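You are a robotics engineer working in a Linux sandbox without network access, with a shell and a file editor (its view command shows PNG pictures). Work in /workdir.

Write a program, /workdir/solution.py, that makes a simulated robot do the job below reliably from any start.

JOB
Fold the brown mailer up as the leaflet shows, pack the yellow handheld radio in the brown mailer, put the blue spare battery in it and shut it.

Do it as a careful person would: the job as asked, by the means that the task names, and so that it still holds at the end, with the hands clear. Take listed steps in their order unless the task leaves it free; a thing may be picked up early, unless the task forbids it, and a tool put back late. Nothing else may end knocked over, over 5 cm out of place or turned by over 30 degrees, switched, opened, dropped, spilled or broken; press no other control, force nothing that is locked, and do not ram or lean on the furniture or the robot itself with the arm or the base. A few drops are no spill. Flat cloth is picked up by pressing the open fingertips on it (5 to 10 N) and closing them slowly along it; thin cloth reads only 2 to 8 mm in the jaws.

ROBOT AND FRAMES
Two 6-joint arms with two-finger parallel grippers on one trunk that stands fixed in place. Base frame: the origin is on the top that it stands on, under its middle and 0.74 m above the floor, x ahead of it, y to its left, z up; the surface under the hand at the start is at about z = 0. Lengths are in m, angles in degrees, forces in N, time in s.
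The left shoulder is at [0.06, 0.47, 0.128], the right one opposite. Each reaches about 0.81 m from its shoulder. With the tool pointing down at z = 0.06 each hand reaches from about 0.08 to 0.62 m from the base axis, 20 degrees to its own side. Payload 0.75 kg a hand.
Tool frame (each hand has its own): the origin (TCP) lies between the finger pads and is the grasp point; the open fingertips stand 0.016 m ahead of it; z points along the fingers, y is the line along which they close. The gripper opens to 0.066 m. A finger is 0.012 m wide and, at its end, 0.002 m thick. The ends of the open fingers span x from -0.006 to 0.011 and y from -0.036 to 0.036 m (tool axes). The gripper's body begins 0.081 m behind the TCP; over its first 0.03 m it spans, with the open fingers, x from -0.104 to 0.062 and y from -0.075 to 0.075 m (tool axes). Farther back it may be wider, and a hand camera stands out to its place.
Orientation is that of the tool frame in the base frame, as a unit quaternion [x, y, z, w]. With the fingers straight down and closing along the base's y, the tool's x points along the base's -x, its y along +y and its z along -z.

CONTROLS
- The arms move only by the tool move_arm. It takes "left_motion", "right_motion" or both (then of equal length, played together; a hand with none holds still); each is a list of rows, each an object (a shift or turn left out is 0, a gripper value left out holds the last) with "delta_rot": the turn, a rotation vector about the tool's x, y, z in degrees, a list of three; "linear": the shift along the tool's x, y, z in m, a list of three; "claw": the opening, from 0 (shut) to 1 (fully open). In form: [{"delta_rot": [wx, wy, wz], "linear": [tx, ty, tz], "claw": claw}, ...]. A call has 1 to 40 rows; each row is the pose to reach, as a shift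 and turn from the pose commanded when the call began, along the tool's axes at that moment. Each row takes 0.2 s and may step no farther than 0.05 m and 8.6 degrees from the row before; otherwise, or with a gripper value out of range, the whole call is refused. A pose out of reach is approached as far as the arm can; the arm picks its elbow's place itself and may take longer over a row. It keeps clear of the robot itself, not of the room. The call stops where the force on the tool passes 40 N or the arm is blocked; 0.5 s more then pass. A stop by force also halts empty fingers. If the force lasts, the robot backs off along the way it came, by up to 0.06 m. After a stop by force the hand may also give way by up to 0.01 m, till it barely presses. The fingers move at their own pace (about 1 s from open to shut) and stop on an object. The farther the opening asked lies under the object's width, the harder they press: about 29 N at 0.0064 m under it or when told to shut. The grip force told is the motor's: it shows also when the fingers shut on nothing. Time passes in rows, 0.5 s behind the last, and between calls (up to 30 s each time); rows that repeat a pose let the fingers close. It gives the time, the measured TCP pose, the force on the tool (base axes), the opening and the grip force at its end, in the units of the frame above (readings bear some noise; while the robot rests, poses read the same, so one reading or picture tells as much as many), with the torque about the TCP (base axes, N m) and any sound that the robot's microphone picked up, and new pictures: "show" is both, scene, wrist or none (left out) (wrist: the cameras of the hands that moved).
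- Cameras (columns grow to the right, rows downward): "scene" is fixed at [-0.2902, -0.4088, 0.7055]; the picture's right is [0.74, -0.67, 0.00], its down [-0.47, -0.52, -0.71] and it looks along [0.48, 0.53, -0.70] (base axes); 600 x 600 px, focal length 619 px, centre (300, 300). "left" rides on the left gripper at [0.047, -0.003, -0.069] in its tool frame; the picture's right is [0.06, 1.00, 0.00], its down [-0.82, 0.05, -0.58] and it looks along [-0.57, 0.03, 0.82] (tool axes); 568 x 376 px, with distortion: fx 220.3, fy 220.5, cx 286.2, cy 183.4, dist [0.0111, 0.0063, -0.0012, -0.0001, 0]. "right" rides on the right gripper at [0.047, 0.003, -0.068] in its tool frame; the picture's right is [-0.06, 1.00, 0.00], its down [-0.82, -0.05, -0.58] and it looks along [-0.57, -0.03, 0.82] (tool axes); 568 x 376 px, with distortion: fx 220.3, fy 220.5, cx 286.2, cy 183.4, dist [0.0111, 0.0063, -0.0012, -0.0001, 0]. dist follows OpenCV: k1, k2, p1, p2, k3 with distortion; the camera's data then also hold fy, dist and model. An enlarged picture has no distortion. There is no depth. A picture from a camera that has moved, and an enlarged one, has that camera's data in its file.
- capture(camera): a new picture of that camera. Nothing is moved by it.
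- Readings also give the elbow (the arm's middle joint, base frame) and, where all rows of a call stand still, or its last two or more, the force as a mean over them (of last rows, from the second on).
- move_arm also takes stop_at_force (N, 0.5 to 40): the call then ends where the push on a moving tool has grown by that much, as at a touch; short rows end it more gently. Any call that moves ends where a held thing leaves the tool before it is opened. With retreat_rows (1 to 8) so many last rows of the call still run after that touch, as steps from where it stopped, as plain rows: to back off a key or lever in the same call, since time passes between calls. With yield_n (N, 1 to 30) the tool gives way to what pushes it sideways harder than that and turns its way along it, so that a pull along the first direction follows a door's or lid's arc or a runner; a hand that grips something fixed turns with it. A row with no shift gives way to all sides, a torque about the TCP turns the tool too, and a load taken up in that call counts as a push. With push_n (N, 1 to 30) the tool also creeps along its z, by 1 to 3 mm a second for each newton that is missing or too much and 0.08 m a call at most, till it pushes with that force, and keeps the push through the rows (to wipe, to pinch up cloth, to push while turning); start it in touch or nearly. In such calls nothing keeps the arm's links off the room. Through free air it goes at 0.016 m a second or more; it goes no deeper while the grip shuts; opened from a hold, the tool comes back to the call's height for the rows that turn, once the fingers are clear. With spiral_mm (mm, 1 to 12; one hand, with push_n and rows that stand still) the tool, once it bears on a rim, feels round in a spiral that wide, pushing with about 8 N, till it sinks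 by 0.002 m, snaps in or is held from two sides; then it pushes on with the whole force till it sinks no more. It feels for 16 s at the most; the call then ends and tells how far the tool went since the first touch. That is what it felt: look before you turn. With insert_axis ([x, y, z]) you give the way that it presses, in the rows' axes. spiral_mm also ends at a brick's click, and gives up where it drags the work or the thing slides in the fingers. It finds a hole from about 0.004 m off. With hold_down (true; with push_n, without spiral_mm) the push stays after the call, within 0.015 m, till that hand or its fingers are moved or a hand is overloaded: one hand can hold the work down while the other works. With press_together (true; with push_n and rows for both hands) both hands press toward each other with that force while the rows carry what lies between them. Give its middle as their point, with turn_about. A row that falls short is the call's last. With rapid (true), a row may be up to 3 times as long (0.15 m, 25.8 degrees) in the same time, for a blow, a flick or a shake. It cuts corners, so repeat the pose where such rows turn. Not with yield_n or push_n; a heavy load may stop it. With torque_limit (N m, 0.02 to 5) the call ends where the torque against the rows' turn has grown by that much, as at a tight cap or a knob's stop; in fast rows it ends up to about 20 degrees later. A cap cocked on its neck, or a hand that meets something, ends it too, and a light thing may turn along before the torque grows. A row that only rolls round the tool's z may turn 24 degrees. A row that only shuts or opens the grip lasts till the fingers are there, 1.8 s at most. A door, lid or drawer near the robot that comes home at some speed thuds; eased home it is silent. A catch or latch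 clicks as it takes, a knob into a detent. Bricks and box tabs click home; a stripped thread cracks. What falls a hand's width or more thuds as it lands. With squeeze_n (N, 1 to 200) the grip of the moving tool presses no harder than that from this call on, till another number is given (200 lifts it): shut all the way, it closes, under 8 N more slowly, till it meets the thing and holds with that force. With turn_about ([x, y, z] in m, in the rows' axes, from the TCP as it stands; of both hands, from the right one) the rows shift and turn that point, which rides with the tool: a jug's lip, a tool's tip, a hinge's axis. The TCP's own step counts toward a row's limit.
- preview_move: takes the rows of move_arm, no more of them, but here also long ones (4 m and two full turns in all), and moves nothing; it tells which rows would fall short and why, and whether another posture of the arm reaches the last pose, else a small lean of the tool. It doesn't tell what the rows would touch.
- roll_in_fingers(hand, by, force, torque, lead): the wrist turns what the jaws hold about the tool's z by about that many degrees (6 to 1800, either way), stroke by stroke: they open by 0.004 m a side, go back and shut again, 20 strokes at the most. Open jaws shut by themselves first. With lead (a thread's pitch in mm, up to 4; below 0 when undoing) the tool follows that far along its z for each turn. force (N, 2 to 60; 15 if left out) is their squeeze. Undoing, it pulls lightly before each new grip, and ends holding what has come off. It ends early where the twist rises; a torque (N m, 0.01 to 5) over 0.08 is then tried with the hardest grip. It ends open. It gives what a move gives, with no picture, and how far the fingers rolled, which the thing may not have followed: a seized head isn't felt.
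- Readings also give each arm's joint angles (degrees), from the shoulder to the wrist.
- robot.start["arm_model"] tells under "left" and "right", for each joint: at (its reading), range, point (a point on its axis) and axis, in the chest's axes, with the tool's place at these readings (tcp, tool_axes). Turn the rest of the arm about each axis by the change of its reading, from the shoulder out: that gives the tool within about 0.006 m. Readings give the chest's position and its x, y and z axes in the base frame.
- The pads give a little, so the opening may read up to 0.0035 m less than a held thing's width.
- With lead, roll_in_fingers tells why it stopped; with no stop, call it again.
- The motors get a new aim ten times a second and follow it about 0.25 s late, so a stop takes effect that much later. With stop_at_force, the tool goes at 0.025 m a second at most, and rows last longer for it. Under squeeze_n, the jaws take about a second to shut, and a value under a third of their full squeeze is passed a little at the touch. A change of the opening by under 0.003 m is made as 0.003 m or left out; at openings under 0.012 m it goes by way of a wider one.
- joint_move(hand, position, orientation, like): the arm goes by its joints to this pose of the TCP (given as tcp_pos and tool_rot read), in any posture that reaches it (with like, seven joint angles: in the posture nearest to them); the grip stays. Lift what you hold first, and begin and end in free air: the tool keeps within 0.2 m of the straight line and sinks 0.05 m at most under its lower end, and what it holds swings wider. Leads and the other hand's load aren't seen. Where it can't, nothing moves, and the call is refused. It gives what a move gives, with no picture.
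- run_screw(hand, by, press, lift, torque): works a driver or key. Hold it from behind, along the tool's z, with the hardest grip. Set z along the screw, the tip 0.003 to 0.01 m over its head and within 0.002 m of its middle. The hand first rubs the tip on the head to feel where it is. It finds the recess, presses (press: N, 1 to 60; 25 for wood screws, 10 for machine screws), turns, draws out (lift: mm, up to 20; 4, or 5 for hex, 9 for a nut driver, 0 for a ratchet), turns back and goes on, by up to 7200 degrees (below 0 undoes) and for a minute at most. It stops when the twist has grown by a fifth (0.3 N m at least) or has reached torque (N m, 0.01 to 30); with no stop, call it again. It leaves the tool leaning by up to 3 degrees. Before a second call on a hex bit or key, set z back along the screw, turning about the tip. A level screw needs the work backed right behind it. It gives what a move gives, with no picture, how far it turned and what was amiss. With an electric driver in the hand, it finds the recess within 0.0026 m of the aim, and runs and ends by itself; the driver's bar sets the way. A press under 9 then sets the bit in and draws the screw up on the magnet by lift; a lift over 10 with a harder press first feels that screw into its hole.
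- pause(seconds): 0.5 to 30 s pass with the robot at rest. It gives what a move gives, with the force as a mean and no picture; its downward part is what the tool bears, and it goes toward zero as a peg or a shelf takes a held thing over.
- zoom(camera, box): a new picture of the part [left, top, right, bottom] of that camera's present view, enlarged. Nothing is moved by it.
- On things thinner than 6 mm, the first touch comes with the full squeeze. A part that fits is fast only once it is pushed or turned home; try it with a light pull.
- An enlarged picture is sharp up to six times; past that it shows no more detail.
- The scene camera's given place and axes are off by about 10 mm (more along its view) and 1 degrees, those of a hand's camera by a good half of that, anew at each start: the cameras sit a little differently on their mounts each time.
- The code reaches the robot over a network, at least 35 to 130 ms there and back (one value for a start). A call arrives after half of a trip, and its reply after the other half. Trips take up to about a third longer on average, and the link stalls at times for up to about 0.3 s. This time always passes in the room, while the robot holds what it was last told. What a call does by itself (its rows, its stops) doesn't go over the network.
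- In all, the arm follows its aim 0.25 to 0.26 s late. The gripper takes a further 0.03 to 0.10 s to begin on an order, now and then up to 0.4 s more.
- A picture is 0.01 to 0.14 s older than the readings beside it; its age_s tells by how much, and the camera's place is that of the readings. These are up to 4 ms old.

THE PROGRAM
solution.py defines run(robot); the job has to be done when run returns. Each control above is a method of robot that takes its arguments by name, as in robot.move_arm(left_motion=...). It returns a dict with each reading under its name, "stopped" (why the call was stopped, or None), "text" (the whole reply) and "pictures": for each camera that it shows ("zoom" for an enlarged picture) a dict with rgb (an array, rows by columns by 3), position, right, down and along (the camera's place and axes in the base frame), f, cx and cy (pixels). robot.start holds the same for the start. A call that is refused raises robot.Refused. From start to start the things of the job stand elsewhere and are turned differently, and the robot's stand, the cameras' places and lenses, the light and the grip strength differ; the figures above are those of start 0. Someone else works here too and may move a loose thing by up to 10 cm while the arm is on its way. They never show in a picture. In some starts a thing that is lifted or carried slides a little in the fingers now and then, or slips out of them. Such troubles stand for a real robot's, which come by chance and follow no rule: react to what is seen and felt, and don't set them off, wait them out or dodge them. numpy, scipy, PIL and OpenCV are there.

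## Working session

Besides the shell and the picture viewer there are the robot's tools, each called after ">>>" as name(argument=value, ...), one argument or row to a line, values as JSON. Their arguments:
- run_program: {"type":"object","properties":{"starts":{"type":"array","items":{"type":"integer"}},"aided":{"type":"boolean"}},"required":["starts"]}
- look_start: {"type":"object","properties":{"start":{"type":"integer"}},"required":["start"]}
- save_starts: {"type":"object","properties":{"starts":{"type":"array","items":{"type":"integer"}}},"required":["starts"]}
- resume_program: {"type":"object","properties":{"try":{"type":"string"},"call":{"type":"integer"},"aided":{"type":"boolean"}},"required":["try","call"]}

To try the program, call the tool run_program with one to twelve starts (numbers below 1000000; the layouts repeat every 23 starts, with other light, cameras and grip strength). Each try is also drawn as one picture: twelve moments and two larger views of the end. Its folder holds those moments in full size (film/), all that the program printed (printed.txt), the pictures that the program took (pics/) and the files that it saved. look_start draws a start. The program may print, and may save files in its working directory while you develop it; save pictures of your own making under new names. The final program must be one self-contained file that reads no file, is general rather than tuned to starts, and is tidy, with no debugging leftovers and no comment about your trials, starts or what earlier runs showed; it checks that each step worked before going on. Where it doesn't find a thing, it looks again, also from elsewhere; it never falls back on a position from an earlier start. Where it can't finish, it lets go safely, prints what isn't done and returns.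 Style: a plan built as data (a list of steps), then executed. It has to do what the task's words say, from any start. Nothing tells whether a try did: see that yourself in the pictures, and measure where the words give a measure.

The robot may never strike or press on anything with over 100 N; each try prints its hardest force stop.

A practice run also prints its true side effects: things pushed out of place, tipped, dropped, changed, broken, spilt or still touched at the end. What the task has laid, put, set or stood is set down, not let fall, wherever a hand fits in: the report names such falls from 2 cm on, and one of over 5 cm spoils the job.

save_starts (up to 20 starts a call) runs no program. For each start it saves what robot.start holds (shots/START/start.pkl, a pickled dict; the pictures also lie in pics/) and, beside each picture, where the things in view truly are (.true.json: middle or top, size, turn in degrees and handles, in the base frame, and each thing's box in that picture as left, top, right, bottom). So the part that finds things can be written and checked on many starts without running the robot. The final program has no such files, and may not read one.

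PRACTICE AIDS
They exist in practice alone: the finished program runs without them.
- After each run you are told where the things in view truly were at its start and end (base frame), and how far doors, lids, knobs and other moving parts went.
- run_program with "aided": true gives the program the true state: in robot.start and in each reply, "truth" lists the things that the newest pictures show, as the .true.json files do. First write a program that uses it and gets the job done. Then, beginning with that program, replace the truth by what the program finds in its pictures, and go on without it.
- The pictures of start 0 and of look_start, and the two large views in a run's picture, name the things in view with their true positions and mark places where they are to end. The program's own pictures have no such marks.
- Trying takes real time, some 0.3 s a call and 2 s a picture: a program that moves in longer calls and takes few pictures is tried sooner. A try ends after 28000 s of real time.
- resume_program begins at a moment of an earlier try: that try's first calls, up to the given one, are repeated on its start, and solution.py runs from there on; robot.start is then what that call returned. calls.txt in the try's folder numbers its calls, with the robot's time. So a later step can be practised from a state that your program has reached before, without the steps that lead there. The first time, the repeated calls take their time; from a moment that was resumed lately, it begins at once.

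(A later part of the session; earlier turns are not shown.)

>>> run_program(
  starts=[1],
  aided=true,
)

```text
start 1: the program ran to its end; ended at 5 s after 14 calls; force stops 0; side effects: none; picture: runs/004_start1/film.png
truly, at the start (base frame, m): brown mailer middle [0.117, 0.176, 0.002], turned -74.0 degrees; yellow handheld radio middle [0.237, -0.262, 0.021], turned -81.0 degrees; brown mailer inside top [0.12, 0.177, 0.003], turned -74.0 degrees; blue spare battery middle [0.136, -0.27, 0.019], turned -88.0 degrees; brown mailer right lid wing middle [0.31, 0.125, 0.002], turned to 0.0 degrees (shut 90.0, open 0.0); brown mailer right back ear middle [0.229, 0.093, 0.002], turned to 0.0 degrees (shut 90.0, open 0.0); brown mailer lid middle [0.281, 0.224, 0.002], turned to -0.0 degrees (shut 90.0, open 0.0); brown mailer tuck flap middle [0.359, 0.247, 0.002], turned to -0.0 degrees (shut 90.0, open 0.0); mailer leaflet middle [0.549, 0.048, 0.133], turned -103.0 degrees; brown mailer back wall middle [0.2, 0.2, 0.002], turned to -0.0 degrees (shut 90.0, open 0.0); brown mailer right outer wall middle [0.151, 0.058, 0.002], turned to -0.0 degrees (shut 90.0, open 0.0); brown mailer right wall top middle [0.161, 0.023, 0.002], turned to 0.0 degrees (shut 90.0, open 0.0); brown mailer right inner wall middle [0.171, -0.011, 0.002], turned to 0.0 degrees (shut 90.0, open 0.0); black job board middle [0.181, -0.265, 0.012], turned -84.0 degrees; brown mailer left lid wing middle [0.252, 0.323, 0.002], turned to 0.0 degrees (shut 90.0, open 0.0); brown mailer left back ear middle [0.167, 0.307, 0.002], turned to 0.0 degrees (shut 90.0, open 0.0)
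truly, at the end (base frame, m): brown mailer middle [0.117, 0.176, 0.002], turned -74.0 degrees; yellow handheld radio middle [0.237, -0.262, 0.021], turned -81.0 degrees; brown mailer inside top [0.12, 0.177, 0.003], turned -74.0 degrees; blue spare battery middle [0.136, -0.27, 0.019], turned -88.0 degrees; duster middle [0.352, 0.551, 0.018], its own corners [[0.282, 0.526, 0.001], [0.23, 0.578, 0.007], [0.5, 0.557, 0.001], [0.378, 0.436, 0.001]], 28% lying open; brown mailer left lid wing middle [0.252, 0.323, 0.002], turned to 0.0 degrees (shut 90.0, open 0.0); black job board middle [0.181, -0.265, 0.012], turned -84.0 degrees; brown mailer left back ear middle [0.167, 0.307, 0.002], turned to 0.0 degrees (shut 90.0, open 0.0); brown mailer tuck flap middle [0.359, 0.247, 0.002], turned to -0.0 degrees (shut 90.0, open 0.0); brown mailer left inner wall middle [0.062, 0.363, 0.002], turned to 0.0 degrees (shut 90.0, open 0.0); brown mailer lid middle [0.281, 0.224, 0.002], turned to -0.0 degrees (shut 90.0, open 0.0); brown mailer left wall top middle [0.072, 0.329, 0.002], turned to 0.0 degrees (shut 90.0, open 0.0); brown mailer left outer wall middle [0.082, 0.295, 0.002], turned to -0.0 degrees (shut 90.0, open 0.0); brown mailer back wall middle [0.2, 0.2, 0.002], turned to -0.0 degrees (shut 90.0, open 0.0); brown mailer right lid wing middle [0.31, 0.125, 0.002], turned to 0.0 degrees (shut 90.0, open 0.0)
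truly, parts that move: brown mailer right lid wing turns from 90 (shut) to 0 (open) degrees: 0 at the start, 0 to 0 on the way, 0 at the end; brown mailer right back ear turns from 90 (shut) to 0 (open) degrees: 0 at the start, 0 to 0 on the way, 0 at the end; brown mailer lid turns from 90 (shut) to 0 (open) degrees: -0 at the start, -0 to -0 on the way, -0 at the end; brown mailer tuck flap turns from 90 (shut) to 0 (open) degrees: -0 at the start, -0 to -0 on the way, -0 at the end; brown mailer back wall turns from 90 (shut) to 0 (open) degrees: -0 at the start, -0 to -0 on the way, -0 at the end; brown mailer right outer wall turns from 90 (shut) to 0 (open) degrees: -0 at the start, -0 to -0 on the way, -0 at the end; brown mailer right wall top turns from 90 (shut) to 0 (open) degrees: 0 at the start, 0 to 0 on the way, 0 at the end; brown mailer right inner wall turns from 90 (shut) to 0 (open) degrees: 0 at the start, 0 to 0 on the way, 0 at the end
 0.003], "size": [0.137, 0.081], "yaw": -74.0}, {"name": "blue spare battery", "centre": [0.136, -0.27, 0.019], "size": [0.072, 0.044, 0.017], "yaw": -88.0, "tilt": 0, "foot_top_z": [0.01, 0.027]}, {"name": "duster", "centre": [0.352, 0.551, 0.018], "corners": [[0.23, 0.578, 0.007], [0.413, 0.434, 0.002], [0.5, 0.557, 0.001], [0.326, 0.625, 0.001]], "top_z": 0.064, "own_corners": [[0.282, 0.526, 0.001], [0.23, 0.578, 0.007], [0.5, 0.557, 0.001], [0.378, 0.436, 0.001]], "lies_open": 0.28}, {"name": "brown mailer left lid wing", "centre": [0.252, 0.323, 0.002], "handles": [[0.256, 0.349, 0.002]], "moves": "turns", "axis": [0.96, 0.28, 0.0], "pivot": [0.258, 0.3, 0.002], "now": 0.0, "shut_open": [90.0, 0.0]}, {"name": "black job board", "centre": [0.181, -0.265, 0.012], "size": [0.18, 0.22, 0.024], "yaw": -84.0, "tilt":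 0, "foot_top_z": [0.0, 0.024]}, {"name": "brown mailer left back ear", "centre": [0.167, 0.307, 0.002], "handles": [[0.159, 0.323, 0.002]], "moves": "turns", "axis": [0.96, 0.28, 0.0], "pivot": [0.176, 0.285, 0.002], "now": 0.0, "shut_open": [90.0, 0.0]}, {"name": "brown mailer tuck flap", "centre": [0.359, 0.247, 0.002], "handles": [[0.379, 0.252, 0.002]], "moves": "turns", "axis": [0.28, -0.96, 0.0], "pivot": [0.331, 0.239, 0.002], "now": -0.0, "shut_open": [90.0, 0.0]}, {"name": "brown mailer left inner wall", "centre": [0.062, 0.363, 0.002], "handles": [[0.056, 0.387, 0.002]], "moves": "turns", "axis": [0.96, 0.28, 0.0], "pivot": [0.071, 0.333, 0.002], "now": 0.0, "shut_open": [90.0, 0.0]}, {"name": "brown mailer lid", "centre": [0.281, 0.224, 0.002], "moves": "turns", "axis": [0.28, -0.96, 0.0], "pivot": [0.231, 0.209, 0.002], "now": -0.0, "shut_open": [90.0, 0.0]}, {"name": "brown mailer left wall top", "centre": [0.072, 0.329, 0.002], "moves": "turns", "axis": [0.96, 0.28, 0.0], "pivot": [0.073, 0.326, 0.002], "now": 0.0, "shut_open": [90.0, 0.0]}, {"name": "brown mailer left outer wall", "centre": [0.082, 0.295, 0.002], "moves": "turns", "axis": [0.96, 0.28, 0.0], "pivot": [0.091, 0.264, 0.002], "now": -0.0, "shut_open": [90.0, 0.0]}, {"name": "brown mailer back wall", "centre": [0.2, 0.2, 0.002], "moves": "turns", "axis": [0.28, -0.96, 0.0], "pivot": [0.168, 0.191, 0.002], "now": -0.0, "shut_open": [90.0, 0.0]}, {"name": "brown mailer right lid wing", "centre": [0.31, 0.125, 0.002], "handles": [[0.327, 0.104, 0.002]], "moves": "turns", "axis": [-0.96, -0.28, 0.0], "pivot": [0.302, 0.147, 0.002], "now": 0.0, "shut_open": [90.0, 0.0]}]
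```

```bash
cd /workdir; ls runs/004_start1 runs/004_start1/*/; cat runs/004_start1/calls.txt; grep -v '^\[' runs/004_start1/printed.txt | cut -c1-600; python3 -c "
from PIL import Image;import glob,numpy as np
f=sorted(glob.glob('runs/004_start1/pics/*zoom*.png'));print([(x,Image.open(x).size) for x in f])
ims=[Image.open(x).resize((600,560)) for x in f[1:10]]
W=Image.new('RGB',(1800,1680))
for i,m in enumerate(ims): W.paste(m,(i%3*600,i//3*560))
W.save('tmp/leaf.png')"
```

```text
runs/004_start1:
calls.txt
film
film.png
pics
printed.txt
solution.py

runs/004_start1/film/:
00_0s.png
01_0s.png
02_0s.png
03_4s.png
04_4s.png
05_4s.png
06_4s.png
07_4s.png
08_4s.png
09_5s.png
10_5s.png
11_5s.png

runs/004_start1/pics/:
000_left.json
000_left.png
000_right.json
000_right.png
000_scene.json
000_scene.png
003_scene.json
003_scene.png
004_zoom.json
004_zoom.png
005_zoom.json
005_zoom.png
006_zoom.json
006_zoom.png
007_zoom.json
007_zoom.png
008_zoom.json
008_zoom.png
009_zoom.json
009_zoom.png
010_zoom.json
010_zoom.png
011_zoom.json
011_zoom.png
012_zoom.json
012_zoom.png
013_zoom.json
013_zoom.png
014_zoom.json
014_zoom.png
1 2.0 s joint_move
2 3.7 s joint_move
3 3.8 s capture
4 3.9 s zoom
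5 4.1 s zoom
6 4.2 s zoom
7 4.3 s zoom
8 4.5 s zoom
9 4.6 s zoom
10 4.8 s zoom
11 4.9 s zoom
12 5.0 s zoom
13 5.2 s zoom
14 5.3 s zoom
time_s: 2.0
left_tcp_pos: [0.3018, 0.4991, 0.246]
left_tool_rot: [-0.001, 1.0, -0.002, -0.005]
left_contact_force: [3.0, -1.2, 2.1]
left_ft_torque: [-0.03, -0.06, 0.06]
left_gripper_width: 0.0659
left_finger_force: 0.1
left_joint angles: [-6.9, -21.3, 0.0, 108.2, 0.1, 93.8, -6.9]
left_elbow: [0.007, 0.4639, 0.429]
right_tcp_pos: [0.3162, -0.1567, 0.255]
right_tool_rot: [-0.004, 1.0, -0.005, -0.006]
right_contact_force: [1.3, 1.6, 0.7]
right_ft_torque: [-0.05, -0.01, -0.04]
right_gripper_width: 0.0659
right_finger_force: 0.0
right_joint angles: [50.7, 10.0, 0.0, 72.0, 0.2, 98.9, 50.1]
right_elbow: [0.1302, -0.3842, 0.4129]
chest position: [-0.0, 0.0, 0.1279]
chest axes: [[1.0, 0.0001, 0.0], [-0.0001, 1.0, 0.0], [0.0, 0.0, 1.0]]
dict_keys(['stopped', 'text', 'time_s', 'left_tcp_pos', 'left_tool_rot', 'left_contact_force', 'left_ft_torque', 'left_gripper_width', 'left_finger_force', 'left_joint angles', 'left_elbow', 'right_tcp_pos', 'right_tool_rot', 'right_contact_force', 'right_ft_torque', 'right_gripper_width', 'right_finger_force', 'right_joint angles', 'right_elbow', 'chest position', 'chest axes', 'truth', 'pictures'])
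dict_keys(['stopped', 'text', 'taken', 'truth', 'pictures'])
[('runs/004_start1/pics/004_zoom.png', (600, 600)), ('runs/004_start1/pics/005_zoom.png', (600, 600)), ('runs/004_start1/pics/006_zoom.png', (600, 600)), ('runs/004_start1/pics/007_zoom.png', (600, 600)), ('runs/004_start1/pics/008_zoom.png', (600, 600)), ('runs/004_start1/pics/009_zoom.png', (600, 600)), ('runs/004_start1/pics/010_zoom.png', (600, 600)), ('runs/004_start1/pics/011_zoom.png', (600, 600)), ('runs/004_start1/pics/012_zoom.png', (600, 600)), ('runs/004_start1/pics/013_zoom.png', (600, 600)), ('runs/004_start1/pics/014_zoom.png', (600, 600))]
```

View /workdir/tmp/leaf.png

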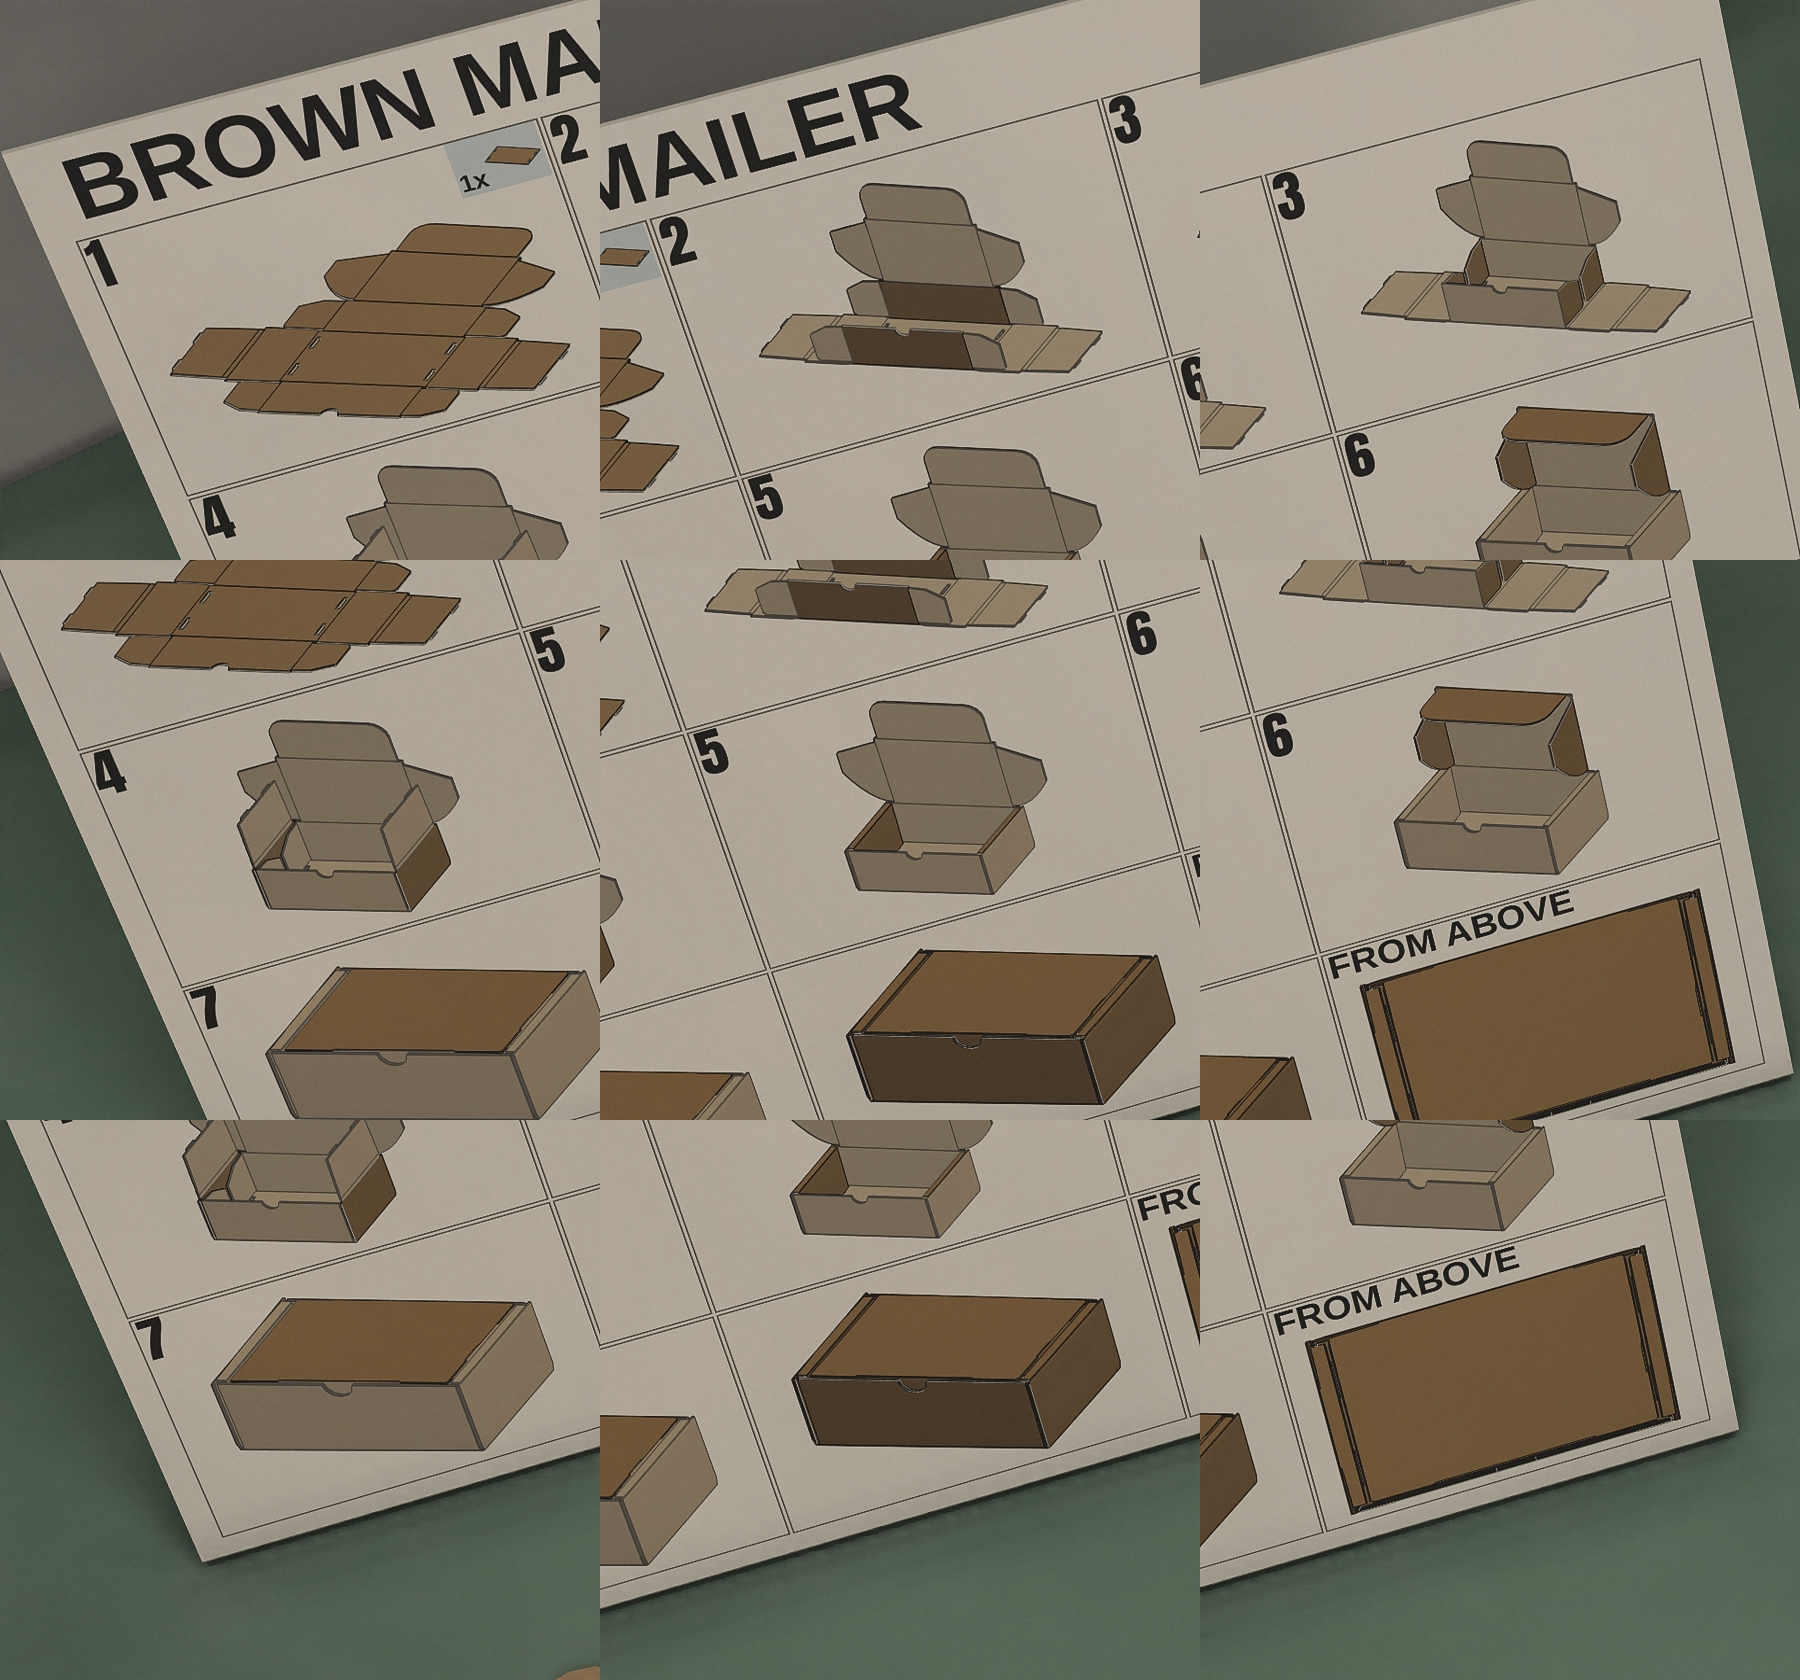

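View /workdir/runs/004_start1/pics/014_zoom.png

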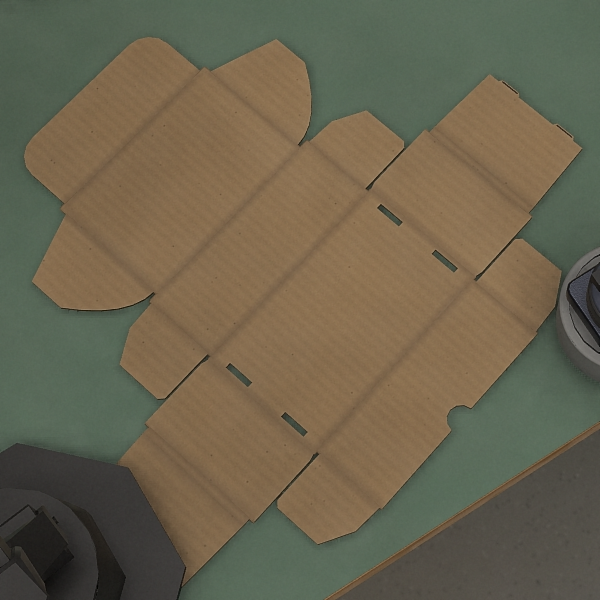

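View /workdir/tmp/m1.png

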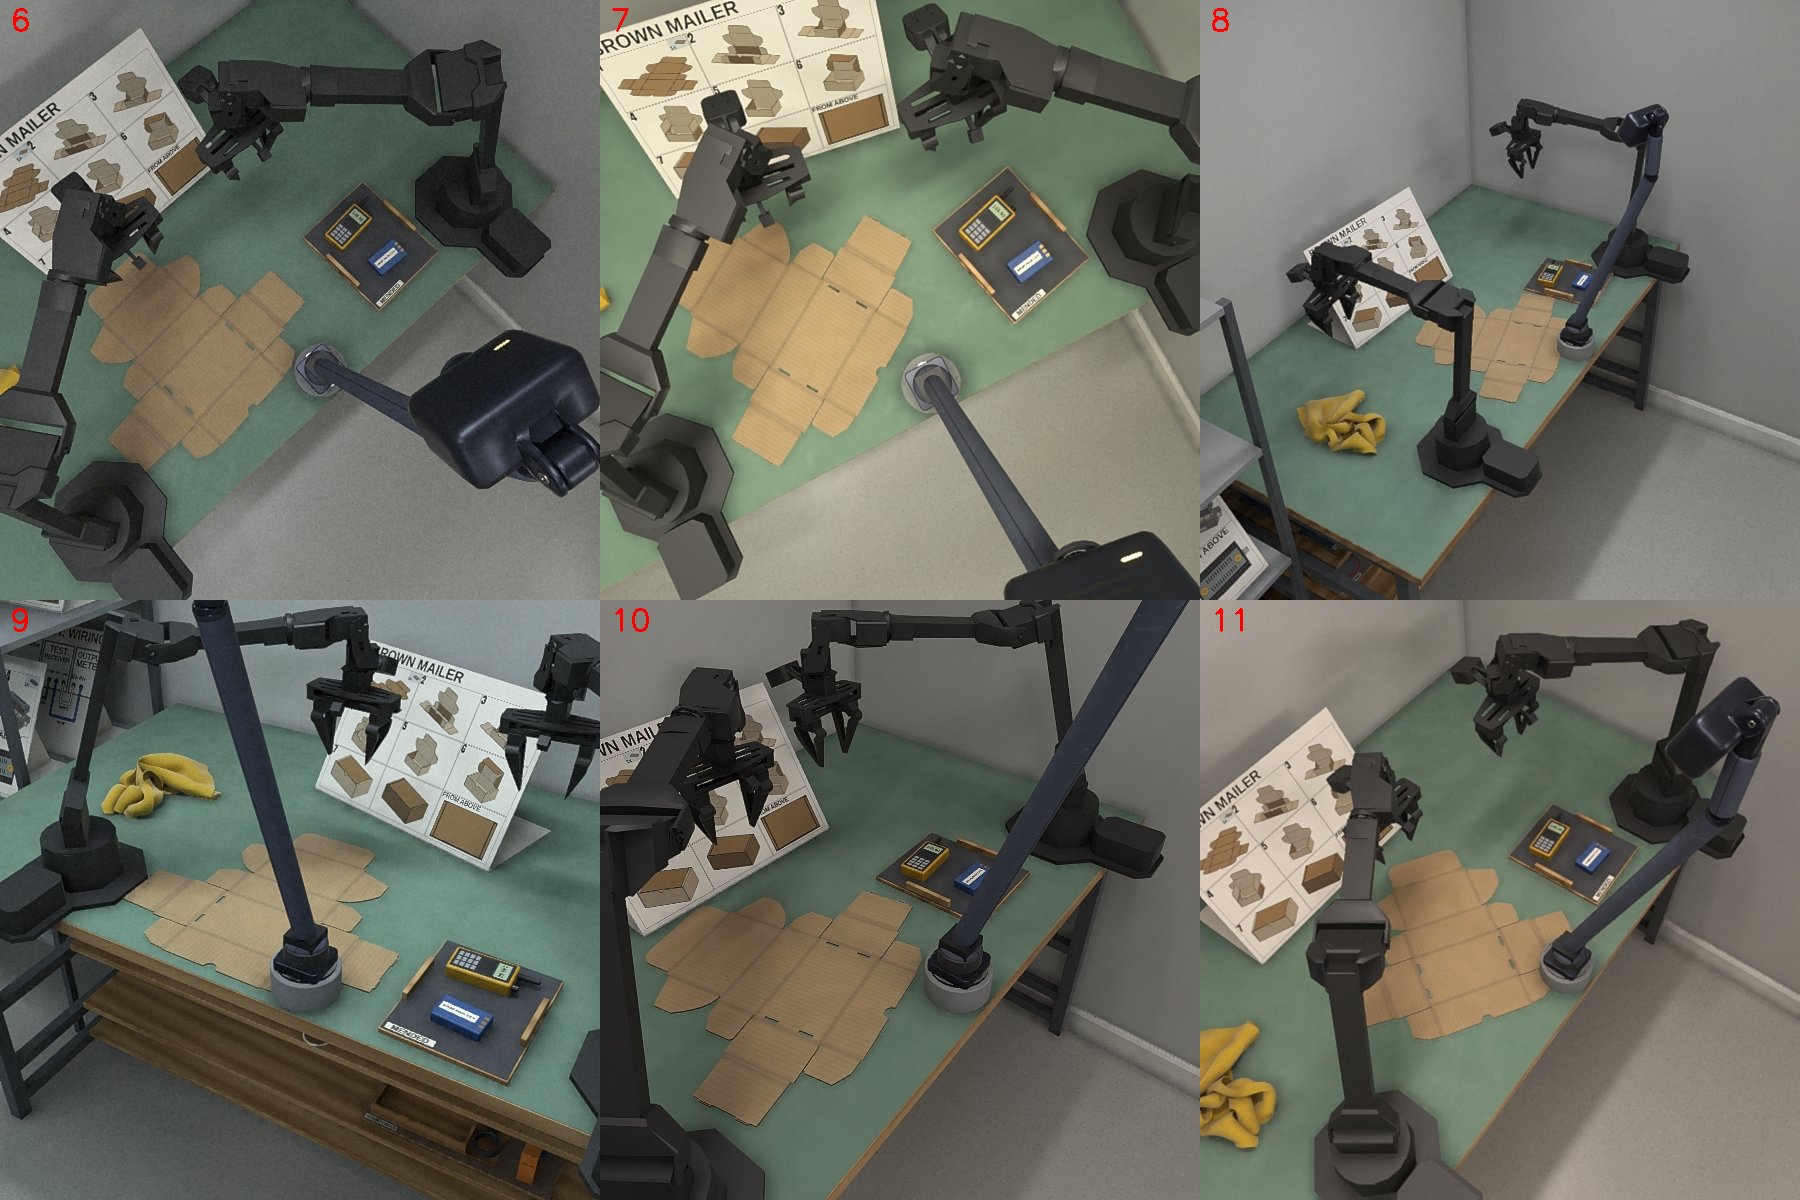

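```bash
cd /workdir; python3 - <<'E'
import json,numpy as np,collections
acc=collections.defaultdict(list)
for s in range(26):
    T={}
    for c in ['scene','left','right']:
        for t in json.load(open(f'shots/{s}/pics/000_{c}.true.json'))['things']: T[t['name']]=t
    m=T['brown mailer']; c=np.array(m['centre'][:2])
    # refine yaw from far parts
    a=np.radians(m['yaw']+90)
    R=np.array([[np.cos(a),np.sin(a)],[-np.sin(a),np.cos(a)]])
    for n,t in T.items():
        if n.startswith('brown mailer '):
            if 'pivot' in t:
                acc[n].append(np.r_[R@(np.array(t['centre'][:2])-c),R@(np.array(t['pivot'][:2])-c),R@np.array(t['axis'][:2]),(R@(np.array(t['handles'][0][:2])-c) if 'handles' in t else [0,0])])
            else: acc[n].append(np.r_[R@(np.array(t['top'][:2])-c)])
np.set_printoptions(precision=1,suppress=True,linewidth=200)
for n,v in sorted(acc.items()): print(f'{n:35s}',len(v),np.mean(v,0)*1000)
E
cat runs/004_start1/pics/014_zoom.json
```

```text
brown mailer back wall              25 [   86.5    -0.1    53.9    -0.     -2.3 -1000.3     0.      0. ]
brown mailer front wall             1 [-87.    0.7 -54.1   0.4   6.  996.2   0.    0. ]
brown mailer inside                 25 [3.9 0.1]
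brown mailer left back ear          24 [  85.   111.2   87.2   87.4 1000.1   -2.    81.3  129.3]
brown mailer left inner wall        5 [  1.1 194.7   0.7 162.4 998.7  -7.5   0.8 219. ]
brown mailer left lid wing          26 [ 171.4  103.3  169.9   79.4 1000.    -2.1  181.7  127.3]
brown mailer left outer wall        14 [   0.3  123.6    0.1   90.9 1000.2   -3.1    0.     0. ]
brown mailer left wall top          7 [  0.6 159.5   0.4 155.9 999.5  -6.1   0.    0. ]
brown mailer lid                    25 [  171.4    -0.3   119.     -0.2    -2.3 -1000.3     0.      0. ]
brown mailer right back ear         25 [   84.8  -111.4    87.1   -87.4 -1000.3     2.3    81.   -129.5]
brown mailer right front ear        5 [ -85.6 -111.1  -87.7  -87.2 -999.3    3.1  -81.6 -129.3]
brown mailer right inner wall       17 [   -0.1  -194.7    -0.1  -162.5 -1000.1     0.8    -0.1  -218.8]
brown mailer right lid wing         25 [  171.3  -103.8   169.6   -79.7 -1000.3     2.3   181.6  -127.9]
brown mailer right outer wall       19 [   -0.1  -123.6     0.    -90.9 -1000.7     0.7     0.      0. ]
brown mailer right wall top         20 [    0.   -159.3    -0.   -155.9 -1000.4     0.6     0.      0. ]
brown mailer tuck flap              26 [  252.5    -0.2   223.5    -0.1    -2.1 -1000.    273.7    -0.4]
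{"position": [-0.2386, 0.3009, 1.3031], "right": [-0.5322, -0.8466, 0.0], "down": [-0.7901, 0.4967, -0.3591], "along": [0.304, -0.1911, -0.9333], "f": 1766.2, "cx": 471.4, "cy": 150.0, "age_s": 0.082}
```

```bash
cd /workdir; python3 -c "import mujoco" ; python3 -c "import matplotlib; print(matplotlib.__version__)"; python3 -c "import cv2,scipy,numpy;print(cv2.__version__,scipy.__version__,numpy.__version__)"; which gcc g++ cc clang; cat > solution.py <<'E'
import numpy as np, json, pickle
from scipy.spatial.transform import Rotation as Rot
def proj(p,X):
    d=np.array(X)-p['position']; z=d@p['along']
    return np.array([p['cx']+p['f']*(d@p['right'])/z,p['cy']+p['f']*(d@p['down'])/z])
def zoom(robot,X,half):
    p=robot.start['pictures']['scene']; c=proj(p,X)
    h=half*p['f']/((np.array(X)-p['position'])@p['along'])
    return robot.zoom(camera='scene',box=[int(c[0]-h),int(c[1]-h),int(c[0]+h),int(c[1]+h)])
def run(robot):
    r=robot.joint_move(hand='left',position=[0.30,0.50,0.25],orientation=[0,1,0,0])
    r=zoom(robot,[0.2,0.15,0],0.28)
    print(r['text'])
    for X in ([0.3,0.28,0],[0.33,0.1,0],[0.1,0.25,0],[0.15,0.02,0]):
        zoom(robot,X,0.14)
    r=robot.preview_move(left_motion=[{'linear':[0,0,0.1]},{'linear':[-0.6,0,0.1]}])
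    print(r)
    r=robot.move_arm(left_motion=[{'linear':[0,0,0.03]}])
    print(r['text'])
    # gripper looks
    for q,claw in ((Rot.from_matrix([[0,0,0],[0,0,0],[0,0,0]]) if 0 else None,1),):
        pass
    def R(z,y):
        z=np.array(z,float);z/=np.linalg.norm(z);y=np.array(y,float);y-=z*(y@z);y/=np.linalg.norm(y)
        return list(Rot.from_matrix(np.c_[np.cross(y,z),y,z]).as_quat())
    P=[0.16,0.02,0.2]
    for y in ([-1,0,0],[0,0,1]):
        r=robot.joint_move(hand='right',position=P,orientation=R([0,1,0],y))
        print(r['text'])
        zoom(robot,[0.16,-0.05,0.2],0.15); zoom(robot,[0.16,0.0,0.2],0.07)
        robot.capture(camera='right')
        r=robot.move_arm(right_motion=[{'claw':0}])
        print(r['text'])
        zoom(robot,[0.16,0.0,0.2],0.07)
        robot.capture(camera='right')
        r=robot.move_arm(right_motion=[{'claw':1}])
E
```

```text
4.12.0 1.16.1 2.3.5
Traceback (most recent call last):
  File "<string>", line 1, in <module>
    import matplotlib; print(matplotlib.__version__)
    ^^^^^^^^^^^^^^^^^
ModuleNotFoundError: No module named 'matplotlib'
which: no gcc in (/usr/local/sbin:/usr/local/bin:/usr/sbin:/usr/bin:/sbin:/bin)
which: no g++ in (/usr/local/sbin:/usr/local/bin:/usr/sbin:/usr/bin:/sbin:/bin)
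which: no cc in (/usr/local/sbin:/usr/local/bin:/usr/sbin:/usr/bin:/sbin:/bin)
which: no clang in (/usr/local/sbin:/usr/local/bin:/usr/sbin:/usr/bin:/sbin:/bin)
```

>>> run_program(
  starts=[7],
)

```text
start 7: the program ran to its end; ended at 17 s after 24 calls; force stops 0; side effects: none; picture: runs/005_start7/film.png
truly, at the start (base frame, m): brown mailer middle [0.153, 0.131, 0.002], turned -57.0 degrees; yellow handheld radio middle [0.204, -0.23, 0.021], turned -74.0 degrees; brown mailer inside top [0.156, 0.133, 0.003], turned -57.0 degrees; blue spare battery middle [0.105, -0.25, 0.019], turned -81.0 degrees; brown mailer right lid wing middle [0.353, 0.135, 0.002], turned to 0.0 degrees (shut 90.0, open 0.0); brown mailer right back ear middle [0.284, 0.082, 0.002], turned to 0.0 degrees (shut 90.0, open 0.0); brown mailer lid middle [0.297, 0.223, 0.002], turned to -0.0 degrees (shut 90.0, open 0.0); brown mailer back wall middle [0.226, 0.177, 0.002], turned to -0.0 degrees (shut 90.0, open 0.0); brown mailer right outer wall middle [0.219, 0.026, 0.002], turned to -0.0 degrees (shut 90.0, open 0.0); mailer leaflet middle [0.558, 0.029, 0.133], turned -99.0 degrees; brown mailer right wall top middle [0.239, -0.004, 0.002], turned to 0.0 degrees (shut 90.0, open 0.0); brown mailer right inner wall middle [0.257, -0.034, 0.002], turned to 0.0 degrees (shut 90.0, open 0.0); brown mailer tuck flap middle [0.366, 0.266, 0.002], turned to -0.0 degrees (shut 90.0, open 0.0); black job board middle [0.149, -0.24, 0.012], turned -77.0 degrees; brown mailer right front ear middle [0.141, -0.009, 0.002], turned to -0.0 degrees (shut 90.0, open 0.0); brown mailer left lid wing middle [0.242, 0.31, 0.002], turned to 0.0 degrees (shut 90.0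, open 0.0)
truly, at the end (base frame, m): brown mailer middle [0.153, 0.131, 0.002], turned -57.0 degrees; yellow handheld radio middle [0.204, -0.23, 0.021], turned -74.0 degrees; brown mailer inside top [0.156, 0.133, 0.003], turned -57.0 degrees; blue spare battery middle [0.105, -0.25, 0.019], turned -81.0 degrees; brown mailer right outer wall middle [0.219, 0.026, 0.002], turned to -0.0 degrees (shut 90.0, open 0.0); brown mailer right front ear middle [0.141, -0.009, 0.002], turned to -0.0 degrees (shut 90.0, open 0.0); brown mailer right wall top middle [0.239, -0.004, 0.002], turned to 0.0 degrees (shut 90.0, open 0.0); brown mailer right inner wall middle [0.257, -0.034, 0.002], turned to 0.0 degrees (shut 90.0, open 0.0); duster middle [0.352, 0.551, 0.018], its own corners [[0.282, 0.526, 0.001], [0.23, 0.578, 0.007], [0.5, 0.557, 0.001], [0.378, 0.436, 0.001]], 28% lying open; brown mailer right back ear middle [0.284, 0.082, 0.002], turned to 0.0 degrees (shut 90.0, open 0.0); brown mailer front wall middle [0.08, 0.084, 0.002], turned to 0.0 degrees (shut 90.0, open 0.0); brown mailer back wall middle [0.226, 0.177, 0.002], turned to -0.0 degrees (shut 90.0, open 0.0); brown mailer right lid wing middle [0.353, 0.135, 0.002], turned to 0.0 degrees (shut 90.0, open 0.0); brown mailer left lid wing middle [0.242, 0.31, 0.002], turned to 0.0 degrees (shut 90.0, open 0.0); brown mailer left front ear middle [0.021, 0.179, 0.002], turned to -0.0 degrees (shut 90.0, open 0.0); brown mailer lid middle [0.297, 0.223, 0.002], turned to -0.0 degrees (shut 90.0, open 0.0)
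truly, parts that move: brown mailer right lid wing turns from 90 (shut) to 0 (open) degrees: 0 at the start, 0 to 0 on the way, 0 at the end; brown mailer right back ear turns from 90 (shut) to 0 (open) degrees: 0 at the start, 0 to 0 on the way, 0 at the end; brown mailer lid turns from 90 (shut) to 0 (open) degrees: -0 at the start, -0 to -0 on the way, -0 at the end; brown mailer back wall turns from 90 (shut) to 0 (open) degrees: -0 at the start, -0 to -0 on the way, -0 at the end; brown mailer right outer wall turns from 90 (shut) to 0 (open) degrees: -0 at the start, -0 to -0 on the way, -0 at the end; brown mailer right wall top turns from 90 (shut) to 0 (open) degrees: 0 at the start, 0 to 0 on the way, 0 at the end; brown mailer right inner wall turns from 90 (shut) to 0 (open) degrees: 0 at the start, 0 to 0 on the way, 0 at the end; brown mailer tuck flap turns from 90 (shut) to 0 (open) degrees: -0 at the start, -0 to -0 on the way, -0 at the end
.0, 0.0], [0.0, 0.0, 1.0]]
time_s: 9.3
left_tcp_pos: [0.3006, 0.499, 0.2169]
left_tool_rot: [0.001, 1.0, -0.003, -0.011]
left_contact_force: [2.6, -0.3, 1.1]
left_mean force: [2.32, -0.27, 1.12]
left_ft_torque: [0.02, 0.04, 0.04]
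left_gripper_width: 0.0659
left_finger_force: 0.0
left_joint angles: [-7.0, -21.3, 0.0, 113.7, 0.1, 88.8, -7.2]
left_elbow: [0.0068, 0.463, 0.4289]
right_tcp_pos: [0.1616, 0.0194, 0.1942]
right_tool_rot: [-0.503, 0.503, 0.497, 0.497]
right_contact_force: [-0.2, -1.0, 2.0]
right_mean force: [0.35, 0.33, 1.72]
right_ft_torque: [-0.1, -0.01, -0.1]
right_gripper_width: 0.0
right_finger_force: 25.4
right_joint angles: [70.7, 8.3, 0.0, 128.7, -25.9, -49.2, 17.3]
right_elbow: [0.094, -0.373, 0.4159]
right joints allow a turn about the tool's z of: [150.0, -190.0]
chest position: [-0.0, -0.0001, 0.1282]
chest axes: [[1.0, 0.0, 0.0], [0.0, 1.0, 0.0], [0.0, 0.0, 1.0]]
time_s: 13.1
left_tcp_pos: [0.3004, 0.4991, 0.2167]
left_tool_rot: [0.001, 1.0, -0.003, -0.011]
left_contact_force: [2.0, -1.3, 0.8]
left_ft_torque: [0.01, 0.01, 0.05]
left_gripper_width: 0.0659
left_finger_force: 0.1
left_joint angles: [-7.1, -21.3, 0.0, 113.7, 0.1, 88.8, -7.2]
left_elbow: [0.0068, 0.463, 0.4289]
right_tcp_pos: [0.1606, 0.0193, 0.1926]
right_tool_rot: [-0.001, 0.714, 0.7, 0.001]
right_contact_force: [0.1, 0.9, 1.3]
right_ft_torque: [-0.03, -0.03, -0.09]
right_gripper_width: 0.0659
right_finger_force: 0.1
right_joint angles: [70.8, 8.3, 0.0, 128.8, -25.9, -49.0, 107.1]
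right_elbow: [0.094, -0.373, 0.4159]
chest position: [-0.0, -0.0001, 0.1282]
chest axes: [[1.0, 0.0, 0.0], [0.0, 1.0, 0.0], [0.0, 0.0, 1.0]]
time_s: 15.2
left_tcp_pos: [0.3003, 0.4992, 0.2166]
left_tool_rot: [0.001, 1.0, -0.003, -0.011]
left_contact_force: [2.1, -0.2, -0.4]
left_mean force: [1.91, -0.32, 0.39]
left_ft_torque: [0.0, 0.04, 0.08]
left_gripper_width: 0.0659
left_finger_force: 0.1
left_joint angles: [-7.1, -21.3, 0.0, 113.7, 0.1, 88.8, -7.2]
left_elbow: [0.0068, 0.463, 0.4289]
right_tcp_pos: [0.1614, 0.0191, 0.1927]
right_tool_rot: [0.002, 0.714, 0.7, 0.001]
right_contact_force: [1.4, -0.1, 1.1]
right_mean force: [0.51, 0.55, 0.59]
right_ft_torque: [-0.05, -0.06, 0.04]
right_gripper_width: 0.0
right_finger_force: 26.2
right_joint angles: [70.8, 8.3, 0.0, 128.8, -25.6, -49.0, 107.1]
right_elbow: [0.094, -0.373, 0.4159]
right joints allow a turn about the tool's z of: [60.0, -280.0]
chest position: [-0.0, -0.0001, 0.1282]
chest axes: [[1.0, 0.0, 0.0], [0.0, 1.0, 0.0], [0.0, 0.0, 1.0]]
```

```bash
cd /workdir; python3 -c "import mujoco;print(mujoco.__version__)"; head -c 2500 runs/005_start7/printed.txt; ls runs/005_start7/pics/*.png; cat > dev/tile.py <<'E'
import sys
from PIL import Image,ImageDraw
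out=sys.argv[1]; cols=int(sys.argv[2]); w=int(sys.argv[3]); f=sys.argv[4:]
ims=[Image.open(x).convert('RGB') for x in f]
ims=[m.resize((w,round(m.size[1]*w/m.size[0])),Image.LANCZOS) for m in ims]
rows=[ims[i:i+cols] for i in range(0,len(ims),cols)]
H=sum(max(m.size[1] for m in r) for r in rows)
W=Image.new('RGB',(w*min(cols,len(ims)),H)); y=0;k=0
for r in rows:
    for i,m in enumerate(r):
        ImageDraw.Draw(m).text((4,4),f[k].split('/')[-1][:-4],fill=(255,255,0)); k+=1
        W.paste(m,(i*w,y))
    y+=max(m.size[1] for m in r)
W.save(out)
E
python3 dev/tile.py tmp/a.png 3 600 $(ls runs/005_start7/pics/*zoom.png | tail -6)  $(ls runs/005_start7/pics/*right.png | tail -3)
```

```text
3.10.0
1.89 times; it has an f, cx and cy of its own
{'stopped': None, 'text': 'left hand would fall short: row 2 (row 2: the arm is stretched; short by 0.277 m and 0.0 degrees; no clear posture reaches the last pose from here)', 'left hand would fall short': 'row 2 (row 2: the arm is stretched; short by 0.277 m and 0.0 degrees; no clear posture reaches the last pose from here)', 'pictures': {}}
time_s: 3.6
left_tcp_pos: [0.301, 0.4988, 0.2178]
left_tool_rot: [0.001, 1.0, -0.003, -0.01]
left_contact_force: [3.3, -1.0, 1.3]
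left_ft_torque: [-0.03, 0.05, 0.04]
left_gripper_width: 0.0659
left_finger_force: 0.0
left_joint angles: [-7.0, -21.2, 0.0, 113.4, 0.2, 89.0, -7.2]
left_elbow: [0.0069, 0.4641, 0.4289]
right_tcp_pos: [0.3052, -0.1771, 0.241]
right_tool_rot: [-0.003, 1.0, -0.008, -0.008]
right_contact_force: [-1.2, -0.8, -0.5]
right_ft_torque: [0.02, -0.05, -0.02]
right_gripper_width: 0.0659
right_finger_force: 0.1
right_joint angles: [50.0, 5.3, 0.0, 81.0, 0.1, 95.0, 49.7]
right_elbow: [0.116, -0.4032, 0.4209]
left joints allow a turn about the tool's z of: [160.0, -180.0]
chest position: [-0.0, -0.0001, 0.1282]
chest axes: [[1.0, 0.0, 0.0], [0.0, 1.0, 0.0], [0.0, 0.0, 1.0]]
time_s: 7.2
left_tcp_pos: [0.3008, 0.4989, 0.217]
left_tool_rot: [0.001, 1.0, -0.003, -0.011]
left_contact_force: [2.2, -0.7, 0.4]
left_ft_torque: [0.0, 0.05, 0.02]
left_gripper_width: 0.0659
left_finger_force: 0.1
left_joint angles: [-7.0, -21.2, 0.0, 113.6, 0.2, 88.8, -7.2]
left_elbow: [0.0069, 0.4641, 0.4289]
right_tcp_pos: [0.1633, 0.0195, 0.1958]
right_tool_rot: [-0.5, 0.505, 0.497, 0.498]
right_contact_force: [0.4, 1.5, 2.1]
right_ft_torque: [-0.09, 0.02, 0.02]
right_gripper_width: 0.0659
right_finger_force: 0.0
right_joint angles: [70.7, 8.2, 0.0, 128.6, -25.4, -49.0, 17.2]
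right_elbow: [0.0942, -0.3739, 0.417]
chest position: [-0.0, -0.0001, 0.1282]
chest axes: [[1.0, 0.0, 0.0], [0.0, 1.0, 0.0], [0.0, 0.0, 1.0]]
time_s: 9.3
left_tcp_pos: [0.3006, 0.499, 0.2169]
left_tool_rot: [0.001, 1.0, -0.003, -0.011]
left_contact_force: [2.6, -0.3, 1.1]
left_mean force: [2.32, -0.27, 1.12]
left_ft_torque: [0.02, 0.04, 0.04]
left_gripper_width: 0.0659
left_finger_force: 0.0
left_joint angles: [-7.0, -21.3, 0.0, 113.7, 0.1, 88.8, -7.2]
left_elbow: [0.0068, 0.463, 0.4289]
right_tcp_pos: [0.1616, 0.0194, 0.1942]
right_tool_rot: [-0.503, 0.503, 0.497, 0.497]
right_contact_force: [-0.2, -1.0, 2.0]
right_mean force: [0.35, 0.33, 1.72]
right_ft_torque: [-0.1, -0.01, -0.1]
right_gripper_width: 0.0
right_runs/005_start7/pics/000_left.png
runs/005_start7/pics/000_right.png
runs/005_start7/pics/000_scene.png
runs/005_start7/pics/002_zoom.png
runs/005_start7/pics/003_zoom.png
runs/005_start7/pics/004_zoom.png
runs/005_start7/pics/005_zoom.png
runs/005_start7/pics/006_zoom.png
runs/005_start7/pics/011_zoom.png
runs/005_start7/pics/012_zoom.png
runs/005_start7/pics/013_right.png
runs/005_start7/pics/015_zoom.png
runs/005_start7/pics/016_right.png
runs/005_start7/pics/020_zoom.png
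runs/005_start7/pics/021_zoom.png
runs/005_start7/pics/022_right.png
runs/005_start7/pics/024_zoom.png
runs/005_start7/pics/025_right.png
```

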